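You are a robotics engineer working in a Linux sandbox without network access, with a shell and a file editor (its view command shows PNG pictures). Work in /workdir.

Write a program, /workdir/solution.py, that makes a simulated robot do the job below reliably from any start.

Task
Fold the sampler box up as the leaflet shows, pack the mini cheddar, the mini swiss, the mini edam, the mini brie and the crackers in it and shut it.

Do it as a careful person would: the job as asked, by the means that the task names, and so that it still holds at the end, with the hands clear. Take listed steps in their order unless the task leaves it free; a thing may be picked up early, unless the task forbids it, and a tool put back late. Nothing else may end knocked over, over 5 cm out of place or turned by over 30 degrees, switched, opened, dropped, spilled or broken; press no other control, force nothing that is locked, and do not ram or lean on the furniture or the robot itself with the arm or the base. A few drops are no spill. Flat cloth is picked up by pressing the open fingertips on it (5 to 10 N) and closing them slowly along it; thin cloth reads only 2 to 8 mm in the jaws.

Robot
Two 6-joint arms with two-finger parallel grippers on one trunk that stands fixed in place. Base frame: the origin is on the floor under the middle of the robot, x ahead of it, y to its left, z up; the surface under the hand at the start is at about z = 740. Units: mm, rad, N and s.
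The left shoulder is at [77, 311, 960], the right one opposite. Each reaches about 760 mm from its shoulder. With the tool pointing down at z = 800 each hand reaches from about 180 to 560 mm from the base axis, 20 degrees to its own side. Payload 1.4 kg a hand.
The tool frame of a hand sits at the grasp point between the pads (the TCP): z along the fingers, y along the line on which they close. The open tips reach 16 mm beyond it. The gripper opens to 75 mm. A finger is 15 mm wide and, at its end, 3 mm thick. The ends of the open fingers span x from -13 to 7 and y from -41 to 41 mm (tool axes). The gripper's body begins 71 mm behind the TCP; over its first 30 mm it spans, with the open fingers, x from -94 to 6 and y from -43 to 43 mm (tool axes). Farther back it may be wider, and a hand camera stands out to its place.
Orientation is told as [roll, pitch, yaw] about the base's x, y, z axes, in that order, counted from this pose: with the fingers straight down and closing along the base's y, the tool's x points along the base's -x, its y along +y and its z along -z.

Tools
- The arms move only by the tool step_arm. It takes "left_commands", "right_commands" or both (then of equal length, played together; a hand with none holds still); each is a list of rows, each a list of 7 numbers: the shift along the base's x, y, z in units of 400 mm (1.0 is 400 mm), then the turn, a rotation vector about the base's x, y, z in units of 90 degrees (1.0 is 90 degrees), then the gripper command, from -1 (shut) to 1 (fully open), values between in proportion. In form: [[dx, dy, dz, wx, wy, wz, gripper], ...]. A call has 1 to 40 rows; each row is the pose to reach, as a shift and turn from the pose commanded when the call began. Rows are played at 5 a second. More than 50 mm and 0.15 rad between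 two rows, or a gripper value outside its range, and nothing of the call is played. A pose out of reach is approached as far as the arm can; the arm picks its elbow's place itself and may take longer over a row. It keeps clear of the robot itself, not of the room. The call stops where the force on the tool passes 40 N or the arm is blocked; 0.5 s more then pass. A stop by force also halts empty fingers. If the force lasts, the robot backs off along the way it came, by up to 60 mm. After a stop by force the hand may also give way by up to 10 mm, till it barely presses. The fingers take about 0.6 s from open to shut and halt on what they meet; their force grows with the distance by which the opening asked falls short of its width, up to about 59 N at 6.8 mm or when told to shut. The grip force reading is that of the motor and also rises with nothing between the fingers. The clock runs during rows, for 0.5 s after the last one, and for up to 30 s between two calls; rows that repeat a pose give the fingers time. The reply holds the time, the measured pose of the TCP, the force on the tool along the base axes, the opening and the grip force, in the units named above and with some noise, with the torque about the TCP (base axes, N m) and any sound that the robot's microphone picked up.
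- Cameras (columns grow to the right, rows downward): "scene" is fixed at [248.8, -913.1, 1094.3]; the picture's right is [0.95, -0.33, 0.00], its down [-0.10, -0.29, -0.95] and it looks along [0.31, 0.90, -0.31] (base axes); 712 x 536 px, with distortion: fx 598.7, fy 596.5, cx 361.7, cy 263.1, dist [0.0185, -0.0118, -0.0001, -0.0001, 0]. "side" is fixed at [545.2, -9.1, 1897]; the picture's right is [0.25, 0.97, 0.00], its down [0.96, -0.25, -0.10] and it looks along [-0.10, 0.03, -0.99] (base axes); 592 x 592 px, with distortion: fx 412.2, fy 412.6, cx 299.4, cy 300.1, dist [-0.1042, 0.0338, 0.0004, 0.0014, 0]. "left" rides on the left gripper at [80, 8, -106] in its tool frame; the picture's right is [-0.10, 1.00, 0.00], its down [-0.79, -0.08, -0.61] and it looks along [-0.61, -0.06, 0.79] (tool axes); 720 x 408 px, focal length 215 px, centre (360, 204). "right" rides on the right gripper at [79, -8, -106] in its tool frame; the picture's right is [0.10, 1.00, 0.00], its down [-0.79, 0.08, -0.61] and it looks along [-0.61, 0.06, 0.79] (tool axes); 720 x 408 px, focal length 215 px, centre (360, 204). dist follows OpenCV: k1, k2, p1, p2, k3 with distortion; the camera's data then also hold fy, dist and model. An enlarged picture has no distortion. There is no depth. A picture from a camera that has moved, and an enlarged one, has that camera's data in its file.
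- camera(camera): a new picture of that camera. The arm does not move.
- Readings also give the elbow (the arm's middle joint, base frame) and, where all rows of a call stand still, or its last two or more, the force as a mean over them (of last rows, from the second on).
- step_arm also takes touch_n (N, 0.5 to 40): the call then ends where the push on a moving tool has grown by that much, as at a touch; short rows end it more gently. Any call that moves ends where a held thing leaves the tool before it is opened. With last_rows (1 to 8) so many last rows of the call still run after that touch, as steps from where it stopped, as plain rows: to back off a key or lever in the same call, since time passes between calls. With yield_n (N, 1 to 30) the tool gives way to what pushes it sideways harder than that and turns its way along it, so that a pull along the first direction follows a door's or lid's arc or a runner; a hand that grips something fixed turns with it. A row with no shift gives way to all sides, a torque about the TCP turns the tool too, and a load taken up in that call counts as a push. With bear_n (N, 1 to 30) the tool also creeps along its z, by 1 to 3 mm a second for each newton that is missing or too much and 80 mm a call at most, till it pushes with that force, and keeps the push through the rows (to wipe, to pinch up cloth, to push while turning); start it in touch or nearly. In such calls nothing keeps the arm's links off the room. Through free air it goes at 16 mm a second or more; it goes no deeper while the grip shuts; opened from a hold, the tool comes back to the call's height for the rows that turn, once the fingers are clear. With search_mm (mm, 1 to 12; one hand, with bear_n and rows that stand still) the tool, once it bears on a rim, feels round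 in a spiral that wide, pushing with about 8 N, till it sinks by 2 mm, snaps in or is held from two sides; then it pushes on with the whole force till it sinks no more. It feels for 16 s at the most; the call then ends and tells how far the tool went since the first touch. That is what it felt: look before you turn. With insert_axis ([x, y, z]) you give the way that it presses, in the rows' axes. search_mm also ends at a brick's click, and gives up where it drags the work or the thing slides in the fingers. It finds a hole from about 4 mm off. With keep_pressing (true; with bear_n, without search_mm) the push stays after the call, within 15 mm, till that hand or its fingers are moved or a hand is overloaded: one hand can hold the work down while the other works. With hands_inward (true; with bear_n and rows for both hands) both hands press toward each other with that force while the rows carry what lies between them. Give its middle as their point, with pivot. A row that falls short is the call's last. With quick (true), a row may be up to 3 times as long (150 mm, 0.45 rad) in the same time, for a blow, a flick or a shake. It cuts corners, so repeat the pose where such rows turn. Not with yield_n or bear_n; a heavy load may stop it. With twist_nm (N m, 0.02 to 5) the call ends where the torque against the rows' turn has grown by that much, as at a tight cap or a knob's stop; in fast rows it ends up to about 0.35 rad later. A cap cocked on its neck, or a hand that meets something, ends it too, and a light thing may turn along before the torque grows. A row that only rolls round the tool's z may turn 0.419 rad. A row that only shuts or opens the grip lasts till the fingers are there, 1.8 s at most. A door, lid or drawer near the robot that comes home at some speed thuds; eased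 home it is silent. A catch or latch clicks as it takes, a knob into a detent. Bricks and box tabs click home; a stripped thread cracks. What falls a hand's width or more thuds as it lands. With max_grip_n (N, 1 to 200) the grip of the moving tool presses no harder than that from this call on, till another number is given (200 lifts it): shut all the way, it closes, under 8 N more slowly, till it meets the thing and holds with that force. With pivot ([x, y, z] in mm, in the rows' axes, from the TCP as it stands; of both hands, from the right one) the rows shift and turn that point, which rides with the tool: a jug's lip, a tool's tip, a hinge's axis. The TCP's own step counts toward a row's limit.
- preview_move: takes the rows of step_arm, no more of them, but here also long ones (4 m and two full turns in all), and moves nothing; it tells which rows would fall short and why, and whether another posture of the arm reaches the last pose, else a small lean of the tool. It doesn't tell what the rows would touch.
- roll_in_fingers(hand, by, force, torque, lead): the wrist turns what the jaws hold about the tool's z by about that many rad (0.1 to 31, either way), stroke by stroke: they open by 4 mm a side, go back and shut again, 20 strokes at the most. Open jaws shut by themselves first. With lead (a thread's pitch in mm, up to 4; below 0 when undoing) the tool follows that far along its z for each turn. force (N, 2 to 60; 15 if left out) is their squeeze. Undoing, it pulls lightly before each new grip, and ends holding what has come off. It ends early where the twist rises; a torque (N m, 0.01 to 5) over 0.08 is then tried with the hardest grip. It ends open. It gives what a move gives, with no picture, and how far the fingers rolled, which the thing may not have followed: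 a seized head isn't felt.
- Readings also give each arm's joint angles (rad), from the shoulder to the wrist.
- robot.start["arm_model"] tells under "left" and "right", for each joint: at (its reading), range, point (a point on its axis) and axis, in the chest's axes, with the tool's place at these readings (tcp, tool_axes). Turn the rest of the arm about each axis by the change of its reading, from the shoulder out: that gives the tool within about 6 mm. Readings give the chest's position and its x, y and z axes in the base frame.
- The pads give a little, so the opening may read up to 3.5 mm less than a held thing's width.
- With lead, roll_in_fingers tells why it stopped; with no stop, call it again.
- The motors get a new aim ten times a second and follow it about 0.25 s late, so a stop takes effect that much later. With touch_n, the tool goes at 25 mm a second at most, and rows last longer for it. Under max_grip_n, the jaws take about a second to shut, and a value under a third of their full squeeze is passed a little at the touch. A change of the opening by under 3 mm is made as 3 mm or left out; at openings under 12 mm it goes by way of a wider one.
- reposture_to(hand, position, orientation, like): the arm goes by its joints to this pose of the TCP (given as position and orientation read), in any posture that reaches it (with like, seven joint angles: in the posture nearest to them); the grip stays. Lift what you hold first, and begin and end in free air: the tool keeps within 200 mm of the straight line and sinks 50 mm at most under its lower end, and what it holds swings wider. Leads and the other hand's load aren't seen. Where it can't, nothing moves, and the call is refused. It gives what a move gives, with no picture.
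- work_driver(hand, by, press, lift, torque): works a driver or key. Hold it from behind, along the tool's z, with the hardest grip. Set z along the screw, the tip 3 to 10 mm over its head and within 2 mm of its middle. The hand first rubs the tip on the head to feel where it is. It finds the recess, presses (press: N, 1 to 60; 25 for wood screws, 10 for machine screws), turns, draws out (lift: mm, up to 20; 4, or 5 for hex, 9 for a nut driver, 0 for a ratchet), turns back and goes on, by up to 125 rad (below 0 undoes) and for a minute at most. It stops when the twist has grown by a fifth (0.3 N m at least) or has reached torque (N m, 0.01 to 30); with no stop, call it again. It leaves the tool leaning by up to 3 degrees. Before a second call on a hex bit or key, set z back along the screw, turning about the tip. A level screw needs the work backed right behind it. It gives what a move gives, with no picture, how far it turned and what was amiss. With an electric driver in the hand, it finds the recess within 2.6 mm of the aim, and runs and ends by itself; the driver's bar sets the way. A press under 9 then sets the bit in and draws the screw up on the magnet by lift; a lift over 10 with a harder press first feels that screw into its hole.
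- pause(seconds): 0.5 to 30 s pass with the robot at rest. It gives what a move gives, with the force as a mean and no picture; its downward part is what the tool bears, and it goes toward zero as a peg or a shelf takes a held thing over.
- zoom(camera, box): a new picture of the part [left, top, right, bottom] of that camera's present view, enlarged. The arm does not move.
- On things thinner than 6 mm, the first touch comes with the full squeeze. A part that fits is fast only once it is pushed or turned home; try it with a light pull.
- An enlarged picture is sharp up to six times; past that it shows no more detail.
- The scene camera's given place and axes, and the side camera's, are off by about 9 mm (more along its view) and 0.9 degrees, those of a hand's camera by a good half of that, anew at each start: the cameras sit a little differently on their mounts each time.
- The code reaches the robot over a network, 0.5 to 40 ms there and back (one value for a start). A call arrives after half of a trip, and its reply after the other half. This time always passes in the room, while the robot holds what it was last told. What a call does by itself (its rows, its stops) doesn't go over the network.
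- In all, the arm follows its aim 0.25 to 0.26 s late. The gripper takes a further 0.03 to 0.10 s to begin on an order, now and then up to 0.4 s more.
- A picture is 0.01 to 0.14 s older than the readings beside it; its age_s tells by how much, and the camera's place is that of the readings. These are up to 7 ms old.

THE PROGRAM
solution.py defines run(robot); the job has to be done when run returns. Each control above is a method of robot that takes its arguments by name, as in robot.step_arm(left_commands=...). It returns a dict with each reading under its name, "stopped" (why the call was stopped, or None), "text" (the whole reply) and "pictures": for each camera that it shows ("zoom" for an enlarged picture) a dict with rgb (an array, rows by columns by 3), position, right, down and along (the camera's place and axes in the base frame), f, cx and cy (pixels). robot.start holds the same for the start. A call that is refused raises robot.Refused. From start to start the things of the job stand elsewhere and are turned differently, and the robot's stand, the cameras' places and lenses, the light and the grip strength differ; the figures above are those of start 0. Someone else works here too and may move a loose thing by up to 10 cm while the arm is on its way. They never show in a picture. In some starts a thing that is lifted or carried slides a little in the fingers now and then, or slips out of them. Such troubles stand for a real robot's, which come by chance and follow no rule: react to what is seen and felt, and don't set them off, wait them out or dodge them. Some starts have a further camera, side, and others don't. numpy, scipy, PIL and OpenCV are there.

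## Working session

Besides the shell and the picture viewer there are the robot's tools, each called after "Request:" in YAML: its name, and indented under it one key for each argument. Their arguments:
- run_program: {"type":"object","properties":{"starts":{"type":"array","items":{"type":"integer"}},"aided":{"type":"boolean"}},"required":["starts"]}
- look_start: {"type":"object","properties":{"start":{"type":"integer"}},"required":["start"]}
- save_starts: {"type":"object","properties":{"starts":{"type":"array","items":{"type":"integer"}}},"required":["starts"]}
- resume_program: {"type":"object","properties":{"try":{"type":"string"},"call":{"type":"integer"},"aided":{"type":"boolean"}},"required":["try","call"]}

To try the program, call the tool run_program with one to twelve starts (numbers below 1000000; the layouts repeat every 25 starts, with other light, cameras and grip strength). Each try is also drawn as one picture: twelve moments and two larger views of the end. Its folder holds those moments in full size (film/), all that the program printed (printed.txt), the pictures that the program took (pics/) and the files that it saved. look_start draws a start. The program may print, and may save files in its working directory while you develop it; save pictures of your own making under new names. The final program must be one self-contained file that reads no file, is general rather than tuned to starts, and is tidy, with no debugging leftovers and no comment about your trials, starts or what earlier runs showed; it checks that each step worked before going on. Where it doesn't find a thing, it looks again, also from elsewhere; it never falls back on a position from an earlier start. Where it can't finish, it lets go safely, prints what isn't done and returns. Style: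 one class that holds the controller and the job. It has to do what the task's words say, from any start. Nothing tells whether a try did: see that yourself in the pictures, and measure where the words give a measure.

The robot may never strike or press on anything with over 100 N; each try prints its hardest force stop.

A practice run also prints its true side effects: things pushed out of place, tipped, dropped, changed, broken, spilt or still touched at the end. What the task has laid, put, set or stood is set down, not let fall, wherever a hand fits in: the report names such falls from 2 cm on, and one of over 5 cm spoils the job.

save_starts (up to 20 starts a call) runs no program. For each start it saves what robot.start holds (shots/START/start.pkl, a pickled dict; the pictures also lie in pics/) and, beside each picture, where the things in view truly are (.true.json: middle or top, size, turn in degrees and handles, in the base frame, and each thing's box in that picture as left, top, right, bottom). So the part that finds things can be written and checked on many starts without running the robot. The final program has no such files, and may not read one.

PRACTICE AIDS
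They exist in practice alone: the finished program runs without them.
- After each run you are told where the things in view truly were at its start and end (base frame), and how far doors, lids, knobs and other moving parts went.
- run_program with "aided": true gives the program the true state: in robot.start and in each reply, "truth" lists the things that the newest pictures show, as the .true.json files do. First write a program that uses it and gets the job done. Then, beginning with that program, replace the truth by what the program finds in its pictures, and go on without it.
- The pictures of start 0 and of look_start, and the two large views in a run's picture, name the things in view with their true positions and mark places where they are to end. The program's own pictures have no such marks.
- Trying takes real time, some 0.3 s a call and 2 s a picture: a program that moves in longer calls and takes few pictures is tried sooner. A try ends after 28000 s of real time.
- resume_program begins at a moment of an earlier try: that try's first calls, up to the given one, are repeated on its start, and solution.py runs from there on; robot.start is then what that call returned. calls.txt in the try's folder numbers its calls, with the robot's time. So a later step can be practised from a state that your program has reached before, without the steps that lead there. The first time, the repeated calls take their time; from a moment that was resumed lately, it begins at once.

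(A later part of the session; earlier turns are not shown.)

Request:
run_program:
  starts: [18,38,69,99,103,143,163,194,224,228]
  aided: true

```text
start 18: the program ran to its end; ended at 350 s after 359 calls; force stops 0; side effects: mini crackers broken; picture: runs/113_start18/film.png
truly, at the start (base frame, mm): sampler box middle [457.0, 105.0, 741.0], turned 176.0 degrees; mini cheddar middle [676.0, 394.0, 751.0], turned 152.0 degrees; sampler box inside top [457.0, 104.0, 743.0], turned 176.0 degrees; mini swiss middle [365.0, -425.0, 751.0], turned 167.0 degrees; mini edam middle [548.0, 463.0, 751.0], turned -150.0 degrees; mini brie middle [418.0, 430.0, 751.0], turned -96.0 degrees; crackers middle [545.0, -354.0, 751.0], turned -103.0 degrees; sampler box lid flap middle [428.0, -263.0, 741.0], turned to 0.0 degrees (shut 90.0, open 0.0); sampler box right lid wing middle [324.0, -140.0, 741.0], turned to 0.0 degrees (shut 90.0, open 0.0); sampler box lid middle [437.0, -145.0, 741.0], turned to 0.0 degrees (shut 90.0, open 0.0); sampler box right front ear middle [344.0, 242.0, 741.0], turned to -0.0 degrees (shut 90.0, open 0.0); sampler box inner wall middle [471.0, 292.0, 741.0], turned to 0.0 degrees (shut 90.0, open 0.0); sampler box wall top middle [469.0, 263.0, 741.0], turned to -0.0 degrees (shut 90.0, open 0.0); sampler box left lid wing middle [550.0, -158.0, 741.0], turned to 0.0 degrees (shut 90.0, open 0.0); sampler box front wall middle [467.0, 233.0, 741.0], turned to -0.0 degrees (shut 90.0, open 0.0)
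truly, at the end (base frame, mm): sampler box middle [457.0, 105.0, 741.0], turned 176.0 degrees; mini cheddar middle [676.0, 394.0, 751.0], turned 152.0 degrees; sampler box inside top [457.0, 104.0, 743.0], turned 176.0 degrees; mini swiss middle [365.0, -425.0, 751.0], turned 167.0 degrees; mini edam middle [548.0, 463.0, 751.0], turned -150.0 degrees; mini brie middle [418.0, 430.0, 751.0], turned -96.0 degrees; crackers middle [551.0, -340.0, 751.0], turned -107.0 degrees; sampler box lid flap middle [428.0, -263.0, 741.0], turned to 0.0 degrees (shut 90.0, open 0.0); sampler box left lid wing middle [550.0, -158.0, 741.0], turned to 0.0 degrees (shut 90.0, open 0.0); sampler box lid middle [437.0, -145.0, 741.0], turned to 0.0 degrees (shut 90.0, open 0.0); sampler box right lid wing middle [324.0, -140.0, 741.0], turned to 0.0 degrees (shut 90.0, open 0.0); sampler box right front ear middle [344.0, 242.0, 741.0], turned to -0.0 degrees (shut 90.0, open 0.0); sampler box left back ear middle [570.0, -31.0, 741.0], turned to 0.0 degrees (shut 90.0, open 0.0); sampler box back wall middle [447.0, -23.0, 741.0], turned to -0.0 degrees (shut 90.0, open 0.0); sampler box inner wall middle [471.0, 292.0, 741.0], turned to 0.0 degrees (shut 90.0, open 0.0); sampler box wall top middle [469.0, 263.0, 741.0], turned to -0.0 degrees (shut 90.0, open 0.0)
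truly, parts that move: sampler box lid flap turns from 90 (shut) to 0 (open) degrees: 0 at the start, 0 to 0 on the way, 0 at the end; sampler box right lid wing turns from 90 (shut) to 0 (open) degrees: 0 at the start, 0 to 0 on the way, 0 at the end; sampler box lid turns from 90 (shut) to 0 (open) degrees: 0 at the start, 0 to 0 on the way, 0 at the end; sampler box right front ear turns from 90 (shut) to 0 (open) degrees: -0 at the start, -0 to -0 on the way, -0 at the end; sampler box inner wall turns from 90 (shut) to 0 (open) degrees: 0 at the start, 0 to 0 on the way, 0 at the end; sampler box wall top turns from 90 (shut) to 0 (open) degrees: -0 at the start, -0 to -0 on the way, -0 at the end; sampler box left lid wing turns from 90 (shut) to 0 (open) degrees: 0 at the start, 0 to 0 on the way, 0 at the end; sampler box front wall turns from 90 (shut) to 0 (open) degrees: -0 at the start, -0 to -0 on the way, -0 at the end

start 38: the program ran to its end; ended at 387 s after 402 calls; force stops 0; side effects: none; picture: runs/113_start38/film.png
truly, at the start (base frame, mm): sampler box middle [457.0, 7.0, 741.0], turned 156.0 degrees; mini cheddar middle [538.0, 316.0, 751.0], turned 102.0 degrees; sampler box inside top [456.0, 5.0, 743.0], turned 156.0 degrees; mini swiss middle [415.0, -426.0, 751.0], turned -148.0 degrees; mini edam middle [430.0, 365.0, 751.0], turned -24.0 degrees; mini brie middle [730.0, 206.0, 751.0], turned -147.0 degrees; crackers middle [516.0, -585.0, 751.0], turned 32.0 degrees; sampler box right lid wing middle [249.0, -179.0, 741.0], turned to 0.0 degrees (shut 90.0, open 0.0); sampler box right back ear middle [292.0, -59.0, 741.0], turned to 0.0 degrees (shut 90.0, open 0.0); sampler box lid middle [353.0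, -222.0, 741.0], turned to 0.0 degrees (shut 90.0, open 0.0); sampler box back wall middle [404.0, -110.0, 741.0], turned to -0.0 degrees (shut 90.0, open 0.0); sampler box lid flap middle [304.0, -330.0, 741.0], turned to 0.0 degrees (shut 90.0, open 0.0); sampler box right side middle [345.0, 57.0, 741.0], turned to 0.0 degrees (shut 90.0, open 0.0); sampler box left lid wing middle [455.0, -272.0, 741.0], turned to 0.0 degrees (shut 90.0, open 0.0); sampler box left back ear middle [516.0, -160.0, 741.0], turned to 0.0 degrees (shut 90.0, open 0.0); sampler box left side middle [569.0, -44.0, 741.0], turned to 0.0 degrees (shut 90.0, open 0.0)
truly, at the end (base frame, mm): sampler box middle [457.0, 7.0, 741.0], turned 156.0 degrees; mini cheddar middle [538.0, 316.0, 751.0], turned 102.0 degrees; sampler box inside top [456.0, 5.0, 743.0], turned 156.0 degrees; mini swiss middle [415.0, -426.0, 751.0], turned -148.0 degrees; mini edam middle [430.0, 365.0, 751.0], turned -24.0 degrees; mini brie middle [730.0, 206.0, 751.0], turned -147.0 degrees; crackers middle [508.0, -590.0, 751.0], turned 30.0 degrees; sampler box left lid wing middle [455.0, -272.0, 741.0], turned to 0.0 degrees (shut 90.0, open 0.0); sampler box lid flap middle [304.0, -330.0, 741.0], turned to 0.0 degrees (shut 90.0, open 0.0); sampler box right front ear middle [398.0, 174.0, 741.0], turned to -0.0 degrees (shut 90.0, open 0.0); sign rest middle [425.0, -960.0, 749.0], turned -90.0 degrees; tasting sign middle [424.0, -960.0, 781.0], turned -90.0 degrees; sampler box lid middle [353.0, -222.0, 741.0], turned to 0.0 degrees (shut 90.0, open 0.0); toothpick pot middle [340.0, -950.0, 772.0], turned -90.0 degrees; sampler box left back ear middle [516.0, -160.0, 741.0], turned to 0.0 degrees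 (shut 90.0, open 0.0); sampler box inner wall middle [535.0, 177.0, 741.0], turned to 0.0 degrees (shut 90.0, open 0.0)
truly, parts that move: sampler box right lid wing turns from 90 (shut) to 0 (open) degrees: 0 at the start, 0 to 0 on the way, 0 at the end; sampler box right back ear turns from 90 (shut) to 0 (open) degrees: 0 at the start, 0 to 0 on the way, 0 at the end; sampler box lid turns from 90 (shut) to 0 (open) degrees: 0 at the start, 0 to 0 on the way, 0 at the end; sampler box back wall turns from 90 (shut) to 0 (open) degrees: -0 at the start, -0 to -0 on the way, -0 at the end; sampler box lid flap turns from 90 (shut) to 0 (open) degrees: 0 at the start, 0 to 0 on the way, 0 at the end; sampler box right side turns from 90 (shut) to 0 (open) degrees: 0 at the start, 0 to 0 on the way, 0 at the end; sampler box left lid wing turns from 90 (shut) to 0 (open) degrees: 0 at the start, 0 to 0 on the way, 0 at the end; sampler box left back ear turns from 90 (shut) to 0 (open) degrees: 0 at the start, 0 to 0 on the way, 0 at the end

start 69: the program ran to its end; ended at 344 s after 365 calls; force stops 0; side effects: mini crackers broken; picture: runs/113_start69/film.png
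truly, at the start (base frame, mm): sampler box middle [506.0, 1.0, 741.0], turned 157.0 degrees; mini cheddar middle [639.0, 392.0, 751.0], turned 159.0 degrees; sampler box inside top [506.0, 0.0, 743.0], turned 157.0 degrees; mini swiss middle [330.0, -472.0, 751.0], turned -166.0 degrees; mini edam middle [446.0, 339.0, 751.0], turned -97.0 degrees; mini brie middle [657.0, 257.0, 751.0], turned -32.0 degrees; crackers middle [480.0, -558.0, 751.0], turned -160.0 degrees; sampler box lid flap middle [362.0, -339.0, 741.0], turned to 0.0 degrees (shut 90.0, open 0.0); sampler box lid middle [408.0, -230.0, 741.0], turned to 0.0 degrees (shut 90.0, open 0.0); sampler box right lid wing middle [303.0, -189.0, 741.0], turned to 0.0 degrees (shut 90.0, open 0.0); sampler box left lid wing middle [511.0, -278.0, 741.0], turned to 0.0 degrees (shut 90.0, open 0.0); sampler box right front ear middle [443.0, 167.0, 741.0], turned to -0.0 degrees (shut 90.0, open 0.0)
truly, at the end (base frame, mm): sampler box middle [506.0, 1.0, 741.0], turned 157.0 degrees; mini cheddar middle [639.0, 392.0, 751.0], turned 159.0 degrees; sampler box inside top [506.0, 0.0, 743.0], turned 157.0 degrees; mini swiss middle [330.0, -472.0, 751.0], turned -166.0 degrees; mini edam middle [446.0, 339.0, 751.0], turned -97.0 degrees; mini brie middle [657.0, 257.0, 751.0], turned -32.0 degrees; crackers middle [472.0, -564.0, 751.0], turned -159.0 degrees; sampler box lid flap middle [362.0, -339.0, 741.0], turned to 0.0 degrees (shut 90.0, open 0.0); sampler box left lid wing middle [511.0, -278.0, 741.0], turned to 0.0 degrees (shut 90.0, open 0.0); sampler box lid middle [408.0, -230.0, 741.0], turned to 0.0 degrees (shut 90.0, open 0.0); sampler box right front ear middle [443.0, 167.0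, 741.0], turned to -0.0 degrees (shut 90.0, open 0.0); sign rest middle [425.0, -960.0, 749.0], turned -90.0 degrees; tasting sign middle [424.0, -960.0, 781.0], turned -90.0 degrees; sampler box left back ear middle [570.0, -164.0, 741.0], turned to 0.0 degrees (shut 90.0, open 0.0); sampler box right lid wing middle [303.0, -189.0, 741.0], turned to 0.0 degrees (shut 90.0, open 0.0); toothpick pot middle [340.0, -950.0, 772.0], turned -90.0 degrees
truly, parts that move: sampler box lid flap turns from 90 (shut) to 0 (open) degrees: 0 at the start, 0 to 0 on the way, 0 at the end; sampler box lid turns from 90 (shut) to 0 (open) degrees: 0 at the start, 0 to 0 on the way, 0 at the end; sampler box right lid wing turns from 90 (shut) to 0 (open) degrees: 0 at the start, 0 to 0 on the way, 0 at the end; sampler box left lid wing turns from 90 (shut) to 0 (open) degrees: 0 at the start, 0 to 0 on the way, 0 at the end; sampler box right front ear turns from 90 (shut) to 0 (open) degrees: -0 at the start, -0 to -0 on the way, -0 at the end; sampler box back wall turns from 90 (shut) to 0 (open) degrees: -0 at the start, -0 to -0 on the way, -0 at the end; sampler box right back ear turns from 90 (shut) to 0 (open) degrees: 0 at the start, 0 to 0 on the way, 0 at the end; sampler box right side turns from 90 (shut) to 0 (open) degrees: 0 at the start, 0 to 0 on the way, 0 at the end

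start 99: the program ran to its end; ended at 393 s after 402 calls; force stops 0; side effects: none; picture: runs/113_start99/film.png
truly, at the start (base frame, mm): sampler box middle [364.0, -15.0, 741.0], turned -162.0 degrees; mini cheddar middle [598.0, 275.0, 751.0], turned 114.0 degrees; sampler box inside top [365.0, -16.0, 743.0], turned -162.0 degrees; mini swiss middle [339.0, -575.0, 751.0], turned -67.0 degrees; mini edam middle [360.0, 285.0, 751.0], turned 144.0 degrees; mini brie middle [564.0, 154.0, 751.0], turned 97.0 degrees; crackers middle [543.0, -467.0, 751.0], turned -159.0 degrees; sampler box right back ear middle [286.0, -174.0, 741.0], turned to 0.0 degrees (shut 90.0, open 0.0); sampler box right lid wing middle [335.0, -292.0, 741.0], turned to 0.0 degrees (shut 90.0, open 0.0); sampler box back wall middle [404.0, -137.0, 741.0], turned to -0.0 degrees (shut 90.0, open 0.0); sampler box lid middle [442.0, -254.0, 741.0], turned to 0.0 degrees (shut 90.0, open 0.0); sampler box right side middle [247.0, -52.0, 741.0], turned to 0.0 degrees (shut 90.0, open 0.0); sampler box left back ear middle [521.0, -98.0, 741.0], turned to 0.0 degrees (shut 90.0, open 0.0); sampler box left lid wing middle [550.0, -222.0, 741.0], turned to 0.0 degrees (shut 90.0, open 0.0); sampler box lid flap middle [478.0, -366.0, 741.0], turned to 0.0 degrees (shut 90.0, open 0.0); sampler box left side middle [481.0, 23.0, 741.0], turned to 0.0 degrees (shut 90.0, open 0.0)
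truly, at the end (base frame, mm): sampler box middle [364.0, -15.0, 741.0], turned -162.0 degrees; mini cheddar middle [598.0, 275.0, 751.0], turned 114.0 degrees; sampler box inside top [365.0, -16.0, 743.0], turned -162.0 degrees; mini swiss middle [339.0, -575.0, 751.0], turned -67.0 degrees; mini edam middle [360.0, 285.0, 751.0], turned 144.0 degrees; mini brie middle [564.0, 154.0, 751.0], turned 97.0 degrees; crackers middle [534.0, -470.0, 751.0], turned -163.0 degrees; sampler box lid flap middle [478.0, -366.0, 741.0], turned to 0.0 degrees (shut 90.0, open 0.0); sampler box lid middle [442.0, -254.0, 741.0], turned to 0.0 degrees (shut 90.0, open 0.0); sampler box left lid wing middle [550.0, -222.0, 741.0], turned to 0.0 degrees (shut 90.0, open 0.0); sampler box right lid wing middle [335.0, -292.0, 741.0], turned to 0.0 degrees (shut 90.0, open 0.0); sampler box leaflet middle [730.0, -168.0, 873.0], turned -86.0 degrees; sampler box back wall middle [404.0, -137.0, 741.0], turned to -0.0 degrees (shut 90.0, open 0.0); sampler box left back ear middle [521.0, -98.0, 741.0], turned to 0.0 degrees (shut 90.0, open 0.0); sampler box inner wall middle [307.0, 164.0, 741.0], turned to 0.0 degrees (shut 90.0, open 0.0); sampler box right back ear middle [286.0, -174.0, 741.0], turned to 0.0 degrees (shut 90.0, open 0.0)
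truly, parts that move: sampler box right back ear turns from 90 (shut) to 0 (open) degrees: 0 at the start, 0 to 0 on the way, 0 at the end; sampler box right lid wing turns from 90 (shut) to 0 (open) degrees: 0 at the start, 0 to 0 on the way, 0 at the end; sampler box back wall turns from 90 (shut) to 0 (open) degrees: -0 at the start, -0 to -0 on the way, -0 at the end; sampler box lid turns from 90 (shut) to 0 (open) degrees: 0 at the start, 0 to 0 on the way, 0 at the end; sampler box right side turns from 90 (shut) to 0 (open) degrees: 0 at the start, 0 to 0 on the way, 0 at the end; sampler box left back ear turns from 90 (shut) to 0 (open) degrees: 0 at the start, 0 to 0 on the way, 0 at the end; sampler box left lid wing turns from 90 (shut) to 0 (open) degrees: 0 at the start, 0 to 0 on the way, 0 at the end; sampler box lid flap turns from 90 (shut) to 0 (open) degrees: 0 at the start, 0 to 0 on the way, 0 at the end

start 103: the program ran to its end; ended at 414 s after 426 calls; force stops 0; side effects: none; picture: runs/113_start103/film.png
truly, at the start (base frame, mm): sampler box middle [441.0, -62.0, 741.0], turned -166.0 degrees; mini cheddar middle [425.0, 234.0, 751.0], turned -41.0 degrees; sampler box inside top [441.0, -63.0, 743.0], turned -166.0 degrees; mini swiss middle [297.0, -288.0, 751.0], turned -74.0 degrees; mini edam middle [635.0, 233.0, 751.0], turned -65.0 degrees; mini brie middle [505.0, 339.0, 751.0], turned -116.0 degrees; crackers middle [574.0, -518.0, 751.0], turned -179.0 degrees; sampler box right side middle [322.0, -92.0, 741.0], turned to 0.0 degrees (shut 90.0, open 0.0); sampler box right back ear middle [353.0, -216.0, 741.0], turned to 0.0 degrees (shut 90.0, open 0.0); sampler box right front ear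 middle [290.0, 32.0, 741.0], turned to -0.0 degrees (shut 90.0, open 0.0); sampler box back wall middle [473.0, -186.0, 741.0], turned to -0.0 degrees (shut 90.0, open 0.0); sampler box right lid wing middle [395.0, -336.0, 741.0], turned to 0.0 degrees (shut 90.0, open 0.0); sampler box front wall middle [409.0, 63.0, 741.0], turned to -0.0 degrees (shut 90.0, open 0.0); sampler box wall top middle [402.0, 92.0, 741.0], turned to -0.0 degrees (shut 90.0, open 0.0); sampler box lid middle [503.0, -305.0, 741.0], turned to 0.0 degrees (shut 90.0, open 0.0); sampler box inner wall middle [395.0, 120.0, 741.0], turned to 0.0 degrees (shut 90.0, open 0.0)
truly, at the end (base frame, mm): sampler box middle [441.0, -62.0, 741.0], turned -166.0 degrees; mini cheddar middle [425.0, 234.0, 751.0], turned -41.0 degrees; sampler box inside top [441.0, -63.0, 743.0], turned -166.0 degrees; mini swiss middle [297.0, -288.0, 751.0], turned -74.0 degrees; mini edam middle [635.0, 233.0, 751.0], turned -65.0 degrees; mini brie middle [505.0, 339.0, 751.0], turned -116.0 degrees; crackers middle [578.0, -612.0, 751.0], turned 177.0 degrees; sampler box lid flap middle [533.0, -420.0, 741.0], turned to 0.0 degrees (shut 90.0, open 0.0); sampler box lid middle [503.0, -305.0, 741.0], turned to 0.0 degrees (shut 90.0, open 0.0); sampler box right lid wing middle [395.0, -336.0, 741.0], turned to 0.0 degrees (shut 90.0, open 0.0); sampler box left lid wing middle [614.0, -280.0, 741.0], turned to 0.0 degrees (shut 90.0, open 0.0); sampler box inner wall middle [395.0, 120.0, 741.0], turned to 0.0 degrees (shut 90.0, open 0.0); sign rest middle [425.0, -1010.0, 749.0], turned -90.0 degrees; sampler box wall top middle [402.0, 92.0, 741.0], turned to -0.0 degrees (shut 90.0, open 0.0); sampler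 box back wall middle [473.0, -186.0, 741.0], turned to -0.0 degrees (shut 90.0, open 0.0)
truly, parts that move: sampler box right side turns from 90 (shut) to 0 (open) degrees: 0 at the start, 0 to 0 on the way, 0 at the end; sampler box right back ear turns from 90 (shut) to 0 (open) degrees: 0 at the start, 0 to 0 on the way, 0 at the end; sampler box right front ear turns from 90 (shut) to 0 (open) degrees: -0 at the start, -0 to -0 on the way, -0 at the end; sampler box back wall turns from 90 (shut) to 0 (open) degrees: -0 at the start, -0 to -0 on the way, -0 at the end; sampler box right lid wing turns from 90 (shut) to 0 (open) degrees: 0 at the start, 0 to 0 on the way, 0 at the end; sampler box front wall turns from 90 (shut) to 0 (open) degrees: -0 at the start, -0 to -0 on the way, -0 at the end; sampler box wall top turns from 90 (shut) to 0 (open) degrees: -0 at the start, -0 to -0 on the way, -0 at the end; sampler box lid turns from 90 (shut) to 0 (open) degrees: 0 at the start, 0 to 0 on the way, 0 at the end

start 143: the program ran to its end; ended at 120 s after 119 calls; force stops 0; side effects: none; picture: runs/113_start143/film.png
truly, at the start (base frame, mm): sampler box middle [457.0, 105.0, 741.0], turned 176.0 degrees; mini cheddar middle [676.0, 394.0, 751.0], turned 152.0 degrees; sampler box inside top [457.0, 104.0, 743.0], turned 176.0 degrees; mini swiss middle [365.0, -425.0, 751.0], turned 167.0 degrees; mini edam middle [548.0, 463.0, 751.0], turned -150.0 degrees; mini brie middle [418.0, 430.0, 751.0], turned -96.0 degrees; crackers middle [545.0, -354.0, 751.0], turned -103.0 degrees; sampler box right front ear middle [344.0, 242.0, 741.0], turned to -0.0 degrees (shut 90.0, open 0.0); sampler box right side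 middle [334.0, 115.0, 741.0], turned to 0.0 degrees (shut 90.0, open 0.0); sampler box front wall middle [467.0, 233.0, 741.0], turned to -0.0 degrees (shut 90.0, open 0.0); sampler box wall top middle [469.0, 263.0, 741.0], turned to -0.0 degrees (shut 90.0, open 0.0); sampler box inner wall middle [471.0, 292.0, 741.0], turned to 0.0 degrees (shut 90.0, open 0.0); sampler box lid flap middle [428.0, -263.0, 741.0], turned to 0.0 degrees (shut 90.0, open 0.0); sampler box right back ear middle [324.0, -12.0, 741.0], turned to 0.0 degrees (shut 90.0, open 0.0); sampler box right lid wing middle [324.0, -140.0, 741.0], turned to 0.0 degrees (shut 90.0, open 0.0); sampler box left front ear middle [589.0, 223.0, 741.0], turned to -0.0 degrees (shut 90.0, open 0.0)
truly, at the end (base frame, mm): sampler box middle [457.0, 105.0, 741.0], turned 176.0 degrees; mini cheddar middle [676.0, 394.0, 751.0], turned 152.0 degrees; sampler box inside top [457.0, 104.0, 743.0], turned 176.0 degrees; mini swiss middle [365.0, -425.0, 751.0], turned 167.0 degrees; mini edam middle [548.0, 463.0, 751.0], turned -150.0 degrees; mini brie middle [418.0, 430.0, 751.0], turned -96.0 degrees; crackers middle [603.0, -394.0, 751.0], turned -105.0 degrees; sampler box right front ear middle [344.0, 242.0, 741.0], turned to -0.0 degrees (shut 90.0, open 0.0); sampler box lid flap middle [428.0, -263.0, 741.0], turned to 0.0 degrees (shut 90.0, open 0.0); sampler box inner wall middle [471.0, 292.0, 741.0], turned to 0.0 degrees (shut 90.0, open 0.0); sampler box wall top middle [469.0, 263.0, 741.0], turned to -0.0 degrees (shut 90.0, open 0.0); sampler box front wall middle [467.0, 233.0, 741.0], turned to -0.0 degrees (shut 90.0, open 0.0); sampler box right lid wing middle [324.0, -140.0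, 741.0], turned to 0.0 degrees (shut 90.0, open 0.0); sampler box right side middle [334.0, 115.0, 741.0], turned to 0.0 degrees (shut 90.0, open 0.0); sampler box lid middle [437.0, -145.0, 741.0], turned to 0.0 degrees (shut 90.0, open 0.0); sampler box left lid wing middle [550.0, -158.0, 741.0], turned to 0.0 degrees (shut 90.0, open 0.0)
truly, parts that move: sampler box right front ear turns from 90 (shut) to 0 (open) degrees: -0 at the start, -0 to -0 on the way, -0 at the end; sampler box right side turns from 90 (shut) to 0 (open) degrees: 0 at the start, 0 to 0 on the way, 0 at the end; sampler box front wall turns from 90 (shut) to 0 (open) degrees: -0 at the start, -0 to -0 on the way, -0 at the end; sampler box wall top turns from 90 (shut) to 0 (open) degrees: -0 at the start, -0 to -0 on the way, -0 at the end; sampler box inner wall turns from 90 (shut) to 0 (open) degrees: 0 at the start, 0 to 0 on the way, 0 at the end; sampler box lid flap turns from 90 (shut) to 0 (open) degrees: 0 at the start, 0 to 0 on the way, 0 at the end; sampler box right back ear turns from 90 (shut) to 0 (open) degrees: 0 at the start, 0 to 0 on the way, 0 at the end; sampler box right lid wing turns from 90 (shut) to 0 (open) degrees: 0 at the start, 0 to 0 on the way, 0 at the end

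start 163: the program ran to its end; ended at 384 s after 402 calls; force stops 0; side effects: none; picture: runs/113_start163/film.png
truly, at the start (base frame, mm): sampler box middle [457.0, 6.0, 741.0], turned 156.0 degrees; mini cheddar middle [539.0, 316.0, 751.0], turned 102.0 degrees; sampler box inside top [456.0, 5.0, 743.0], turned 156.0 degrees; mini swiss middle [415.0, -426.0, 751.0], turned -148.0 degrees; mini edam middle [431.0, 365.0, 751.0], turned -24.0 degrees; mini brie middle [730.0, 206.0, 751.0], turned -147.0 degrees; crackers middle [515.0, -585.0, 751.0], turned 32.0 degrees; sampler box right side middle [345.0, 57.0, 741.0], turned to 0.0 degrees (shut 90.0, open 0.0); sampler box right front ear middle [398.0, 173.0, 741.0], turned to -0.0 degrees (shut 90.0, open 0.0); sampler box right back ear middle [292.0, -59.0, 741.0], turned to 0.0 degrees (shut 90.0, open 0.0); sampler box front wall middle [510.0, 123.0, 741.0], turned to -0.0 degrees (shut 90.0, open 0.0); sampler box lid flap middle [304.0, -330.0, 741.0], turned to 0.0 degrees (shut 90.0, open 0.0); sampler box wall top middle [523.0, 150.0, 741.0], turned to -0.0 degrees (shut 90.0, open 0.0); sampler box inner wall middle [535.0, 177.0, 741.0], turned to 0.0 degrees (shut 90.0, open 0.0); sampler box back wall middle [404.0, -110.0, 741.0], turned to -0.0 degrees (shut 90.0, open 0.0); sampler box left side middle [569.0, -45.0, 741.0], turned to 0.0 degrees (shut 90.0, open 0.0)
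truly, at the end (base frame, mm): sampler box middle [457.0, 6.0, 741.0], turned 156.0 degrees; mini cheddar middle [539.0, 316.0, 751.0], turned 102.0 degrees; sampler box inside top [456.0, 5.0, 743.0], turned 156.0 degrees; mini swiss middle [415.0, -426.0, 751.0], turned -148.0 degrees; mini edam middle [431.0, 365.0, 751.0], turned -24.0 degrees; mini brie middle [730.0, 206.0, 751.0], turned -147.0 degrees; crackers middle [509.0, -592.0, 751.0], turned 30.0 degrees; sampler box left lid wing middle [454.0, -272.0, 741.0], turned to 0.0 degrees (shut 90.0, open 0.0); sampler box lid flap middle [304.0, -330.0, 741.0], turned to 0.0 degrees (shut 90.0, open 0.0); sampler box right front ear middle [398.0, 173.0, 741.0], turned to -0.0 degrees (shut 90.0, open 0.0); sign rest middle [425.0, -960.0, 749.0], turned -90.0 degrees; tasting sign middle [424.0, -960.0, 781.0], turned -90.0 degrees; sampler box lid middle [353.0, -222.0, 741.0], turned to 0.0 degrees (shut 90.0, open 0.0); toothpick pot middle [340.0, -950.0, 772.0], turned -90.0 degrees; sampler box inner wall middle [535.0, 177.0, 741.0], turned to 0.0 degrees (shut 90.0, open 0.0); sampler box right side middle [345.0, 57.0, 741.0], turned to 0.0 degrees (shut 90.0, open 0.0)
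truly, parts that move: sampler box right side turns from 90 (shut) to 0 (open) degrees: 0 at the start, 0 to 0 on the way, 0 at the end; sampler box right front ear turns from 90 (shut) to 0 (open) degrees: -0 at the start, -0 to -0 on the way, -0 at the end; sampler box right back ear turns from 90 (shut) to 0 (open) degrees: 0 at the start, 0 to 0 on the way, 0 at the end; sampler box front wall turns from 90 (shut) to 0 (open) degrees: -0 at the start, -0 to -0 on the way, -0 at the end; sampler box lid flap turns from 90 (shut) to 0 (open) degrees: 0 at the start, 0 to 0 on the way, 0 at the end; sampler box wall top turns from 90 (shut) to 0 (open) degrees: -0 at the start, -0 to -0 on the way, -0 at the end; sampler box inner wall turns from 90 (shut) to 0 (open) degrees: 0 at the start, 0 to 0 on the way, 0 at the end; sampler box back wall turns from 90 (shut) to 0 (open) degrees: -0 at the start, -0 to -0 on the way, -0 at the end

start 194: the program ran to its end; ended at 380 s after 402 calls; force stops 0; side effects: none; picture: runs/113_start194/film.png
truly, at the start (base frame, mm): sampler box middle [506.0, 1.0, 741.0], turned 157.0 degrees; mini cheddar middle [639.0, 392.0, 751.0], turned 159.0 degrees; sampler box inside top [506.0, 0.0, 743.0], turned 157.0 degrees; mini swiss middle [330.0, -472.0, 751.0], turned -166.0 degrees; mini edam middle [446.0, 339.0, 751.0], turned -97.0 degrees; mini brie middle [657.0, 257.0, 751.0], turned -32.0 degrees; crackers middle [480.0, -558.0, 751.0], turned -160.0 degrees; sampler box lid flap middle [362.0, -339.0, 741.0], turned to 0.0 degrees (shut 90.0, open 0.0); sampler box lid middle [408.0, -230.0, 741.0], turned to 0.0 degrees (shut 90.0, open 0.0); sampler box right lid wing middle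 [303.0, -189.0, 741.0], turned to 0.0 degrees (shut 90.0, open 0.0); sampler box left lid wing middle [511.0, -278.0, 741.0], turned to 0.0 degrees (shut 90.0, open 0.0); sampler box right front ear middle [443.0, 167.0, 741.0], turned to -0.0 degrees (shut 90.0, open 0.0)
truly, at the end (base frame, mm): sampler box middle [506.0, 1.0, 741.0], turned 157.0 degrees; mini cheddar middle [639.0, 392.0, 751.0], turned 159.0 degrees; sampler box inside top [506.0, 0.0, 743.0], turned 157.0 degrees; mini swiss middle [330.0, -472.0, 751.0], turned -166.0 degrees; mini edam middle [446.0, 339.0, 751.0], turned -97.0 degrees; mini brie middle [657.0, 257.0, 751.0], turned -32.0 degrees; crackers middle [475.0, -560.0, 751.0], turned -162.0 degrees; sampler box lid flap middle [362.0, -339.0, 741.0], turned to 0.0 degrees (shut 90.0, open 0.0); sampler box left lid wing middle [511.0, -278.0, 741.0], turned to 0.0 degrees (shut 90.0, open 0.0); sampler box lid middle [408.0, -230.0, 741.0], turned to 0.0 degrees (shut 90.0, open 0.0); sampler box right front ear middle [443.0, 167.0, 741.0], turned to -0.0 degrees (shut 90.0, open 0.0); sign rest middle [425.0, -960.0, 749.0], turned -90.0 degrees; tasting sign middle [424.0, -960.0, 781.0], turned -90.0 degrees; sampler box left back ear middle [570.0, -164.0, 741.0], turned to 0.0 degrees (shut 90.0, open 0.0); sampler box right lid wing middle [303.0, -189.0, 741.0], turned to 0.0 degrees (shut 90.0, open 0.0); toothpick pot middle [340.0, -950.0, 772.0], turned -90.0 degrees
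truly, parts that move: sampler box lid flap turns from 90 (shut) to 0 (open) degrees: 0 at the start, 0 to 0 on the way, 0 at the end; sampler box lid turns from 90 (shut) to 0 (open) degrees: 0 at the start, 0 to 0 on the way, 0 at the end; sampler box right lid wing turns from 90 (shut) to 0 (open) degrees: 0 at the start, 0 to 0 on the way, 0 at the end; sampler box left lid wing turns from 90 (shut) to 0 (open) degrees: 0 at the start, 0 to 0 on the way, 0 at the end; sampler box right front ear turns from 90 (shut) to 0 (open) degrees: -0 at the start, -0 to -0 on the way, -0 at the end; sampler box back wall turns from 90 (shut) to 0 (open) degrees: -0 at the start, -0 to -0 on the way, -0 at the end; sampler box right back ear turns from 90 (shut) to 0 (open) degrees: 0 at the start, 0 to 0 on the way, 0 at the end; sampler box wall top turns from 90 (shut) to 0 (open) degrees: -0 at the start, -0 to -0 on the way, -0 at the end

start 224: the program ran to its end; ended at 385 s after 402 calls; force stops 0; side effects: none; picture: runs/113_start224/film.png
truly, at the start (base frame, mm): sampler box middle [364.0, -15.0, 741.0], turned -162.0 degrees; mini cheddar middle [598.0, 275.0, 751.0], turned 114.0 degrees; sampler box inside top [365.0, -16.0, 743.0], turned -162.0 degrees; mini swiss middle [339.0, -575.0, 751.0], turned -67.0 degrees; mini edam middle [360.0, 285.0, 751.0], turned 144.0 degrees; mini brie middle [564.0, 154.0, 751.0], turned 97.0 degrees; crackers middle [543.0, -467.0, 751.0], turned -159.0 degrees; sampler box right back ear middle [286.0, -174.0, 741.0], turned to 0.0 degrees (shut 90.0, open 0.0); sampler box back wall middle [404.0, -137.0, 741.0], turned to -0.0 degrees (shut 90.0, open 0.0); sampler box right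 lid wing middle [335.0, -292.0, 741.0], turned to 0.0 degrees (shut 90.0, open 0.0); sampler box lid middle [442.0, -254.0, 741.0], turned to 0.0 degrees (shut 90.0, open 0.0); sampler box right side middle [247.0, -52.0, 741.0], turned to 0.0 degrees (shut 90.0, open 0.0); sampler box left back ear middle [521.0, -98.0, 741.0], turned to 0.0 degrees (shut 90.0, open 0.0); sampler box left lid wing middle [550.0, -222.0, 741.0], turned to 0.0 degrees (shut 90.0, open 0.0); sampler box lid flap middle [478.0, -366.0, 741.0], turned to 0.0 degrees (shut 90.0, open 0.0); sampler box left side middle [481.0, 23.0, 741.0], turned to 0.0 degrees (shut 90.0, open 0.0)
truly, at the end (base frame, mm): sampler box middle [364.0, -15.0, 741.0], turned -162.0 degrees; mini cheddar middle [598.0, 275.0, 751.0], turned 114.0 degrees; sampler box inside top [365.0, -16.0, 743.0], turned -162.0 degrees; mini swiss middle [339.0, -575.0, 751.0], turned -67.0 degrees; mini edam middle [360.0, 285.0, 751.0], turned 144.0 degrees; mini brie middle [564.0, 154.0, 751.0], turned 97.0 degrees; crackers middle [542.0, -467.0, 751.0], turned -161.0 degrees; sampler box lid flap middle [478.0, -366.0, 741.0], turned to 0.0 degrees (shut 90.0, open 0.0); sampler box lid middle [442.0, -254.0, 741.0], turned to 0.0 degrees (shut 90.0, open 0.0); sampler box left lid wing middle [550.0, -222.0, 741.0], turned to 0.0 degrees (shut 90.0, open 0.0); sampler box right lid wing middle [335.0, -292.0, 741.0], turned to 0.0 degrees (shut 90.0, open 0.0); sampler box leaflet middle [730.0, -168.0, 873.0], turned -86.0 degrees; sampler box back wall middle [404.0, -137.0, 741.0], turned to -0.0 degrees (shut 90.0, open 0.0); sampler box left back ear middle [521.0, -98.0, 741.0], turned to 0.0 degrees (shut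 90.0, open 0.0); sampler box inner wall middle [307.0, 164.0, 741.0], turned to 0.0 degrees (shut 90.0, open 0.0); sampler box right back ear middle [286.0, -174.0, 741.0], turned to 0.0 degrees (shut 90.0, open 0.0)
truly, parts that move: sampler box right back ear turns from 90 (shut) to 0 (open) degrees: 0 at the start, 0 to 0 on the way, 0 at the end; sampler box back wall turns from 90 (shut) to 0 (open) degrees: -0 at the start, -0 to -0 on the way, -0 at the end; sampler box right lid wing turns from 90 (shut) to 0 (open) degrees: 0 at the start, 0 to 0 on the way, 0 at the end; sampler box lid turns from 90 (shut) to 0 (open) degrees: 0 at the start, 0 to 0 on the way, 0 at the end; sampler box right side turns from 90 (shut) to 0 (open) degrees: 0 at the start, 0 to 0 on the way, 0 at the end; sampler box left back ear turns from 90 (shut) to 0 (open) degrees: 0 at the start, 0 to 0 on the way, 0 at the end; sampler box left lid wing turns from 90 (shut) to 0 (open) degrees: 0 at the start, 0 to 0 on the way, 0 at the end; sampler box lid flap turns from 90 (shut) to 0 (open) degrees: 0 at the start, 0 to 0 on the way, 0 at the end

start 228: the program ran to its end; ended at 388 s after 404 calls; force stops 0; side effects: none; picture: runs/113_start228/film.png
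truly, at the start (base frame, mm): sampler box middle [441.0, -62.0, 741.0], turned -166.0 degrees; mini cheddar middle [425.0, 234.0, 751.0], turned -41.0 degrees; sampler box inside top [441.0, -63.0, 743.0], turned -166.0 degrees; mini swiss middle [297.0, -288.0, 751.0], turned -74.0 degrees; mini edam middle [635.0, 233.0, 751.0], turned -65.0 degrees; mini brie middle [505.0, 339.0, 751.0], turned -116.0 degrees; crackers middle [574.0, -518.0, 751.0], turned -179.0 degrees; sampler box right side middle [322.0, -92.0, 741.0], turned to 0.0 degrees (shut 90.0, open 0.0); sampler box right back ear middle [353.0, -216.0, 741.0], turned to 0.0 degrees (shut 90.0, open 0.0); sampler box right front ear middle [290.0, 32.0, 741.0], turned to -0.0 degrees (shut 90.0, open 0.0); sampler box back wall middle [473.0, -186.0, 741.0], turned to -0.0 degrees (shut 90.0, open 0.0); sampler box front wall middle [409.0, 63.0, 741.0], turned to -0.0 degrees (shut 90.0, open 0.0); sampler box right lid wing middle [395.0, -336.0, 741.0], turned to 0.0 degrees (shut 90.0, open 0.0); sampler box wall top middle [402.0, 92.0, 741.0], turned to -0.0 degrees (shut 90.0, open 0.0); sampler box inner wall middle [395.0, 120.0, 741.0], turned to 0.0 degrees (shut 90.0, open 0.0); sampler box lid middle [503.0, -305.0, 741.0], turned to 0.0 degrees (shut 90.0, open 0.0)
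truly, at the end (base frame, mm): sampler box middle [441.0, -62.0, 741.0], turned -166.0 degrees; mini cheddar middle [425.0, 234.0, 751.0], turned -41.0 degrees; sampler box inside top [441.0, -63.0, 743.0], turned -166.0 degrees; mini swiss middle [297.0, -288.0, 751.0], turned -74.0 degrees; mini edam middle [635.0, 233.0, 751.0], turned -65.0 degrees; mini brie middle [505.0, 339.0, 751.0], turned -116.0 degrees; crackers middle [573.0, -522.0, 751.0], turned -180.0 degrees; sampler box lid flap middle [533.0, -420.0, 741.0], turned to 0.0 degrees (shut 90.0, open 0.0); sampler box lid middle [503.0, -305.0, 741.0], turned to 0.0 degrees (shut 90.0, open 0.0); sampler box left lid wing middle [614.0, -280.0, 741.0], turned to 0.0 degrees (shut 90.0, open 0.0); sampler box right lid wing middle [395.0, -336.0, 741.0], turned to 0.0 degrees (shut 90.0, open 0.0); sampler box back wall middle [473.0, -186.0, 741.0], turned to -0.0 degrees (shut 90.0, open 0.0); sampler box left back ear middle [592.0, -155.0, 741.0], turned to 0.0 degrees (shut 90.0, open 0.0); sampler box right back ear middle [353.0, -216.0, 741.0], turned to 0.0 degrees (shut 90.0, open 0.0); sampler box inner wall middle [395.0, 120.0, 741.0], turned to 0.0 degrees (shut 90.0, open 0.0); sampler box leaflet middle [778.0, -161.0, 873.0], turned -90.0 degrees
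truly, parts that move: sampler box right side turns from 90 (shut) to 0 (open) degrees: 0 at the start, 0 to 0 on the way, 0 at the end; sampler box right back ear turns from 90 (shut) to 0 (open) degrees: 0 at the start, 0 to 0 on the way, 0 at the end; sampler box right front ear turns from 90 (shut) to 0 (open) degrees: -0 at the start, -0 to -0 on the way, -0 at the end; sampler box back wall turns from 90 (shut) to 0 (open) degrees: -0 at the start, -0 to -0 on the way, -0 at the end; sampler box front wall turns from 90 (shut) to 0 (open) degrees: -0 at the start, -0 to -0 on the way, -0 at the end; sampler box right lid wing turns from 90 (shut) to 0 (open) degrees: 0 at the start, 0 to 0 on the way, 0 at the end; sampler box wall top turns from 90 (shut) to 0 (open) degrees: -0 at the start, -0 to -0 on the way, -0 at the end; sampler box inner wall turns from 90 (shut) to 0 (open) degrees: 0 at the start, 0 to 0 on the way, 0 at the end
```

```bash
cd /workdir; for s in 18 38 69 99 103 143 163 194 224 228; do echo "== $s $(grep ^set runs/113_start$s/log.txt) $(grep ^free runs/113_start$s/log.txt | awk '{printf "%s>%s>%s ", $3,$5,$9}' | sed 's/\/0\.[0-9]//g')"; grep -E '^[0-9]+ ' runs/113_start$s/log.txt | head -36 | sed -E 's/ ?[0-9.]+s / /g; s/^[0-9]+ //; s/ stop/S/g; s/ CRACK/C/g' | awk '{split($1,a,"/"); printf "%s>%s ", a[1], $2}' ; echo; done; tail -4 runs/113_start18/log.txt;  tail -4 runs/113_start69/log.txt
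```

```text
== 18 set 6.2 40.7 66.0>47.0>40.0 66.0>47.0>40.0 66.0>47.0>40.0 66.0>47.0>40.0 
47.0>41.0/6.0 47.0>41.6/4.6 46.8>40.8/6.9S 46.8>41.4/3.6 46.4>41.0/7.8 47.0>40.8/5.2 46.8>41.0/5.4 47.0>41.0/5.7 47.0>41.0/5.1 47.0>41.2/6.6 47.2>41.0/5.1 47.0>41.6/2.9 46.4>40.8/7.2 46.8>41.4/3.3 46.4>40.8/7.4 46.8>41.2/7.1 47.2>41.6/2.8 46.6>41.2/8.1 47.2>41.6/2.1 46.6>41.2/4.0 47.2>41.2/5.2 47.2>41.2/4.9S 47.2>41.2/4.2 47.2>41.2/5.9 47.2>41.6/2.8 46.6>41.2/8.0 47.2>41.0/4.9 47.0>40.8/5.1S 46.8>40.8/6.1 46.8>41.4/3.1 47.2>41.6/5.4 46.4>40.6/5.6 46.6>40.8/6.7 46.8>41.2/2.4 47.2>41.0/5.3 47.0>40.8/4.9 
== 38 set 6.2 40.7 66.0>46.9>40.1 66.0>46.9>40.1 66.0>46.9>40.1 66.0>46.9>40.1 
46.9>41.5/2.4 46.6>40.5/11.5S 46.6>41.1/4.3 47.3>41.1/4.9 47.3>41.5/2.0 46.6>41.1/3.5 46.6>41.5/3.4 46.9>41.5/2.2 47.3>41.5/1.8 46.6>41.1/3.7 47.3>41.1/4.9 47.3>43.5/2.1 47.3>41.5/2.0 46.6>40.8/6.8 46.6>41.1/4.0 47.3>41.8/3.2 46.9>40.8/7.0 46.9>41.8/4.2 46.2>41.1/4.7 47.3>41.5/2.4 46.6>41.1/5.1 47.3>41.8/2.2 46.6>41.5/4.5 46.6>40.8/7.7 46.6>41.5/6.2 46.6>41.1/3.7 47.3>41.8/3.2 46.9>41.5/3.6 46.6>40.8/7.4 46.6>41.5/4.0 46.6>42.8/1.2 46.9>40.8/6.0 46.6>40.8/6.1 46.9>40.8/6.5 46.9>41.5/4.3 46.6>41.1/3.8 
== 69 set 3.3 40.7 65.9>44.0>40.0 65.9>44.0>40.0 65.9>44.0>40.0 65.9>44.0>40.0 
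44.0>41.4/1.8 44.4>41.2/3.7 44.1>41.4/2.3 44.5>41.9/2.7 44.1>41.0/4.9 44.0>40.9/5.0 44.0>40.5/8.5 43.5>41.2/2.9 44.2>41.0/4.1 44.0>40.9/4.7S 44.0>40.7/4.9S 44.0>40.7/5.0S 43.8>41.3/2.5 44.2>41.9/3.1 43.8>41.3/2.6 44.2>41.6/1.5 43.5>41.2/3.1 44.2>41.2/4.3 44.1>41.2/8.9 44.2>41.4/1.8 44.5>41.2/3.4 44.2>41.3/6.5 44.2>41.2/4.0 44.1>40.9/4.3 44.0>41.4/2.6 44.4>41.2/4.1 44.1>41.4/1.5 44.5>41.7/0.8 43.7>40.7/5.3 43.8>41.2/6.7 44.1>41.4/2.1 44.5>41.2/2.9 44.2>41.0/4.5 44.0>40.9/4.8 44.0>41.4/2.1 44.4>41.2/3.7 
== 99 set 9.3 40.7 66.0>50.0>40.0 66.0>50.0>40.0 66.0>50.0>40.0 66.0>50.0>40.0 
50.0>41.0/5.5 49.8>41.2/3.3S 50.0>40.2/1.1 50.2>41.0/3.2 50.0>41.2/0.9 50.2>40.4/1.2 50.4>40.6/1.4 49.6>40.2/2.3 50.2>40.4/1.3 50.4>40.8/1.9 49.6>40.0/2.1 50.0>40.4/1.6 50.4>40.6/0.6 49.6>40.8/0.1 49.6>40.8/0.1 49.8>40.2/2.7 50.2>41.6/0.1 50.4>40.8/1.5 49.6>40.2/2.5 50.2>40.4/1.0 50.4>40.6/1.5 49.6>40.8/1.0S 49.8>40.8/0.2 49.8>41.0/0.5 50.0>40.4/3.2 50.4>39.8/7.2 49.8>40.2/3.0 50.2>40.6/1.1 49.6>40.0/3.3 50.0>40.2/1.6 50.2>41.2/4.4 50.2>40.4/1.9 50.4>41.6/0.2 50.4>40.8/2.4 49.8>40.4/2.6 50.4>40.8/1.8S 
== 103 set 6.2 40.4
set 6.2 40.4 66.0>46.9>40.0 66.0>46.9>40.0 66.0>46.9>40.0 66.0>46.9>40.0 66.0>46.9>40.0 66.0>46.9>40.0 66.0>46.9>40.0 66.0>46.9>40.0 
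46.0>40.5/8.0S 46.6>40.6/6.4 46.8>40.9/6.4 46.9>40.9/5.1 46.9>40.9/4.9 46.9>40.9/6.1 46.9>40.9/5.4 46.9>41.5/2.4 46.5>41.2/4.7 46.4>41.2/5.0 46.2>41.2/6.0 46.4>41.2/5.3 46.4>40.6/7.2 46.6>41.2/3.6 46.4>41.2/4.5 46.4>41.1/4.7 46.9>40.9/6.1 46.9>41.1/5.9 46.2>40.6/8.3 46.6>40.9/6.7 46.9>40.9/5.8 46.9>40.9/5.6 46.9>40.9/6.2 46.9>40.9/2.9S 46.9>40.4/2.5 46.4>40.2/4.6 46.2>40.4/5.1 46.4>40.2/5.6 46.2>40.2/4.8 46.2>40.0/5.2 46.0>40.6/2.7 46.6>40.4/4.5 46.4>40.8/1.7 46.6>40.9/2.0 46.9>40.4/3.2 46.4>40.4/5.5 
== 143 set 3.3 40.4
set 3.3 40.4 66.0>44.0>40.0 66.0>44.0>40.0 66.0>44.0>40.0 66.0>44.0>40.0 66.0>44.0>40.0 66.0>44.0>40.0 66.0>44.0>40.0 66.0>44.0>40.0 

== 163 set 6.2 40.7 65.9>47.2>40.0 65.9>47.2>40.0 65.9>47.2>40.0 65.9>47.2>40.0 
47.2>41.8/3.6 46.4>41.0/3.9 47.2>41.8/2.0 46.4>41.0/7.5 47.2>41.0/5.7 47.2>41.0/6.8 47.2>41.4/2.2 46.4>40.7/6.8S 46.8>41.4/4.2 46.4>40.7/7.4 46.8>40.7/6.1S 46.8>41.4/3.5 47.2>41.4/2.3 46.4>41.0/7.0 46.8>41.4/3.0 46.4>40.7/7.3 46.8>41.0/6.5S 46.8>41.0/6.2S 46.8>43.2/1.3 47.2>41.4/2.8 46.4>40.7/7.9S 46.8>41.8/4.8 46.4>40.7/7.3S 46.8>41.4/2.5 46.4>41.0/7.8 46.8>41.4/2.8 46.4>40.7/6.7 46.8>41.0/6.0S 46.8>41.4/3.8 47.5>41.0/4.9 47.2>41.4/6.2 47.2>41.4/6.1 46.4>40.3/11.6S 46.4>42.8/1.4 46.8>41.0/6.1S 46.8>41.0/5.6 
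== 194 set 6.2 40.7 65.9>47.0>40.0 65.9>47.0>40.0 65.9>47.0>41.1 65.9>47.0>40.0 
47.0>41.1/5.6 47.0>41.1/5.8 47.4>41.1/4.6 47.0>41.4/3.1 46.6>41.4/3.7 47.4>41.1/4.3 47.0>41.1/5.5 47.0>41.1/5.5 47.0>41.1/5.5 47.0>41.4/2.6 46.6>40.7/6.8 46.6>41.4/2.8 47.4>41.8/2.0 46.6>41.1/6.1S 46.6>41.1/5.7 47.0>41.1/5.5 47.0>41.1/3.0S 47.0>40.7/5.0 46.6>40.7/3.8 46.6>40.3/3.6 47.4>40.7/2.1 46.6>40.3/4.9 46.6>40.3/3.4 47.4>40.7/1.9 46.6>41.1/2.8 47.0>40.7/3.1 46.6>40.3/4.0 47.4>40.7/2.5 46.6>40.3/3.2 47.4>40.7/1.6 46.6>40.7/5.2 46.6>40.3/3.1 47.4>40.7/1.7 46.6>40.3/3.6 47.4>41.1/3.4 47.0>40.3/2.7 
== 224 set 3.3 40.7 66.0>43.9>40.9 66.0>43.9>39.9 66.0>43.9>39.9 66.0>43.9>39.9 
43.9>40.9/6.1 43.9>41.9/5.4 43.9>40.9/5.4 43.9>41.6/3.4 44.9>41.2/4.1 44.6>41.2/4.3 44.2>41.2/6.5 44.2>41.2/5.3 44.2>41.2/5.0 44.2>41.2/5.9 44.2>41.2/4.9 44.2>41.2/6.5 44.2>41.2/5.2 44.2>41.2/5.5 44.2>41.2/5.5 44.2>40.9/4.0S 43.9>40.6/4.7S 43.6>41.2/2.2 44.2>40.9/3.9 43.9>40.6/4.9 43.6>41.2/4.4 44.6>40.9/2.5 43.9>40.6/3.8 43.6>40.6/5.4 43.6>41.2/4.0 44.2>40.9/3.6 43.9>41.2/2.2 44.2>40.9/3.6 43.9>40.6/4.1 43.6>40.9/6.9S 43.9>40.9/6.9 43.9>40.6/4.6 43.6>40.6/4.5 43.6>40.6/5.2 43.6>41.2/8.6 44.2>40.9/3.6S 
== 228 set 6.2 41.0 66.0>47.0>40.1 66.0>47.0>40.1 66.0>47.0>40.1 66.0>47.0>40.1 
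47.0>41.0/5.9 47.0>41.5/3.6 47.5>41.3/2.9 47.3>41.0/5.3S 47.0>41.0/4.8 47.0>40.8/5.7 46.8>40.8/5.0 46.8>40.8/6.2 46.8>40.8/5.3 46.8>42.0/6.4 46.8>40.8/5.2 46.8>40.8/5.7 46.8>40.8/5.2 46.8>40.8/5.8 46.8>41.5/2.4 47.3>41.5/2.0 47.5>41.5/5.3 47.5>41.3/5.1 47.5>42.0/2.9 46.8>41.3/2.6 47.5>41.0/3.5S 47.0>41.5/2.4 47.5>41.3/3.5S 47.0>40.8/5.2 47.0>41.3/3.1 47.5>41.0/4.3 47.0>41.0/5.1 46.8>40.8/5.9 46.8>41.3/2.7 47.5>41.0/4.2 47.0>41.0/5.7 47.0>41.3/2.8 47.5>41.8/1.3 46.8>40.8/6.0 46.8>40.8/7.4 46.8>41.3/6.8 
40 1.3s 46.8/0.0 1.4s 40.8/5.5 0.9s 40.8/5.4
41 1.3s 46.8/0.0 1.4s 40.6/5.3 0.9s 40.6/5.7
42 1.4s 46.6/0.1 1.7s 40.8/0.0 CRACK stop 0.9s 40.8/0.0
end t=350 calls=359 cpu=7 mb=260
41 1.3s 44.0/0.0 1.1s 40.9/4.2 0.9s 40.9/4.8
42 1.3s 44.0/0.1 1.0s 40.9/4.8 stop 0.9s 40.9/5.6
43 1.4s 44.0/0.4 1.0s 40.7/0.0 CRACK stop 1.0s 40.7/0.2
end t=344 calls=365 cpu=11 mb=260
```

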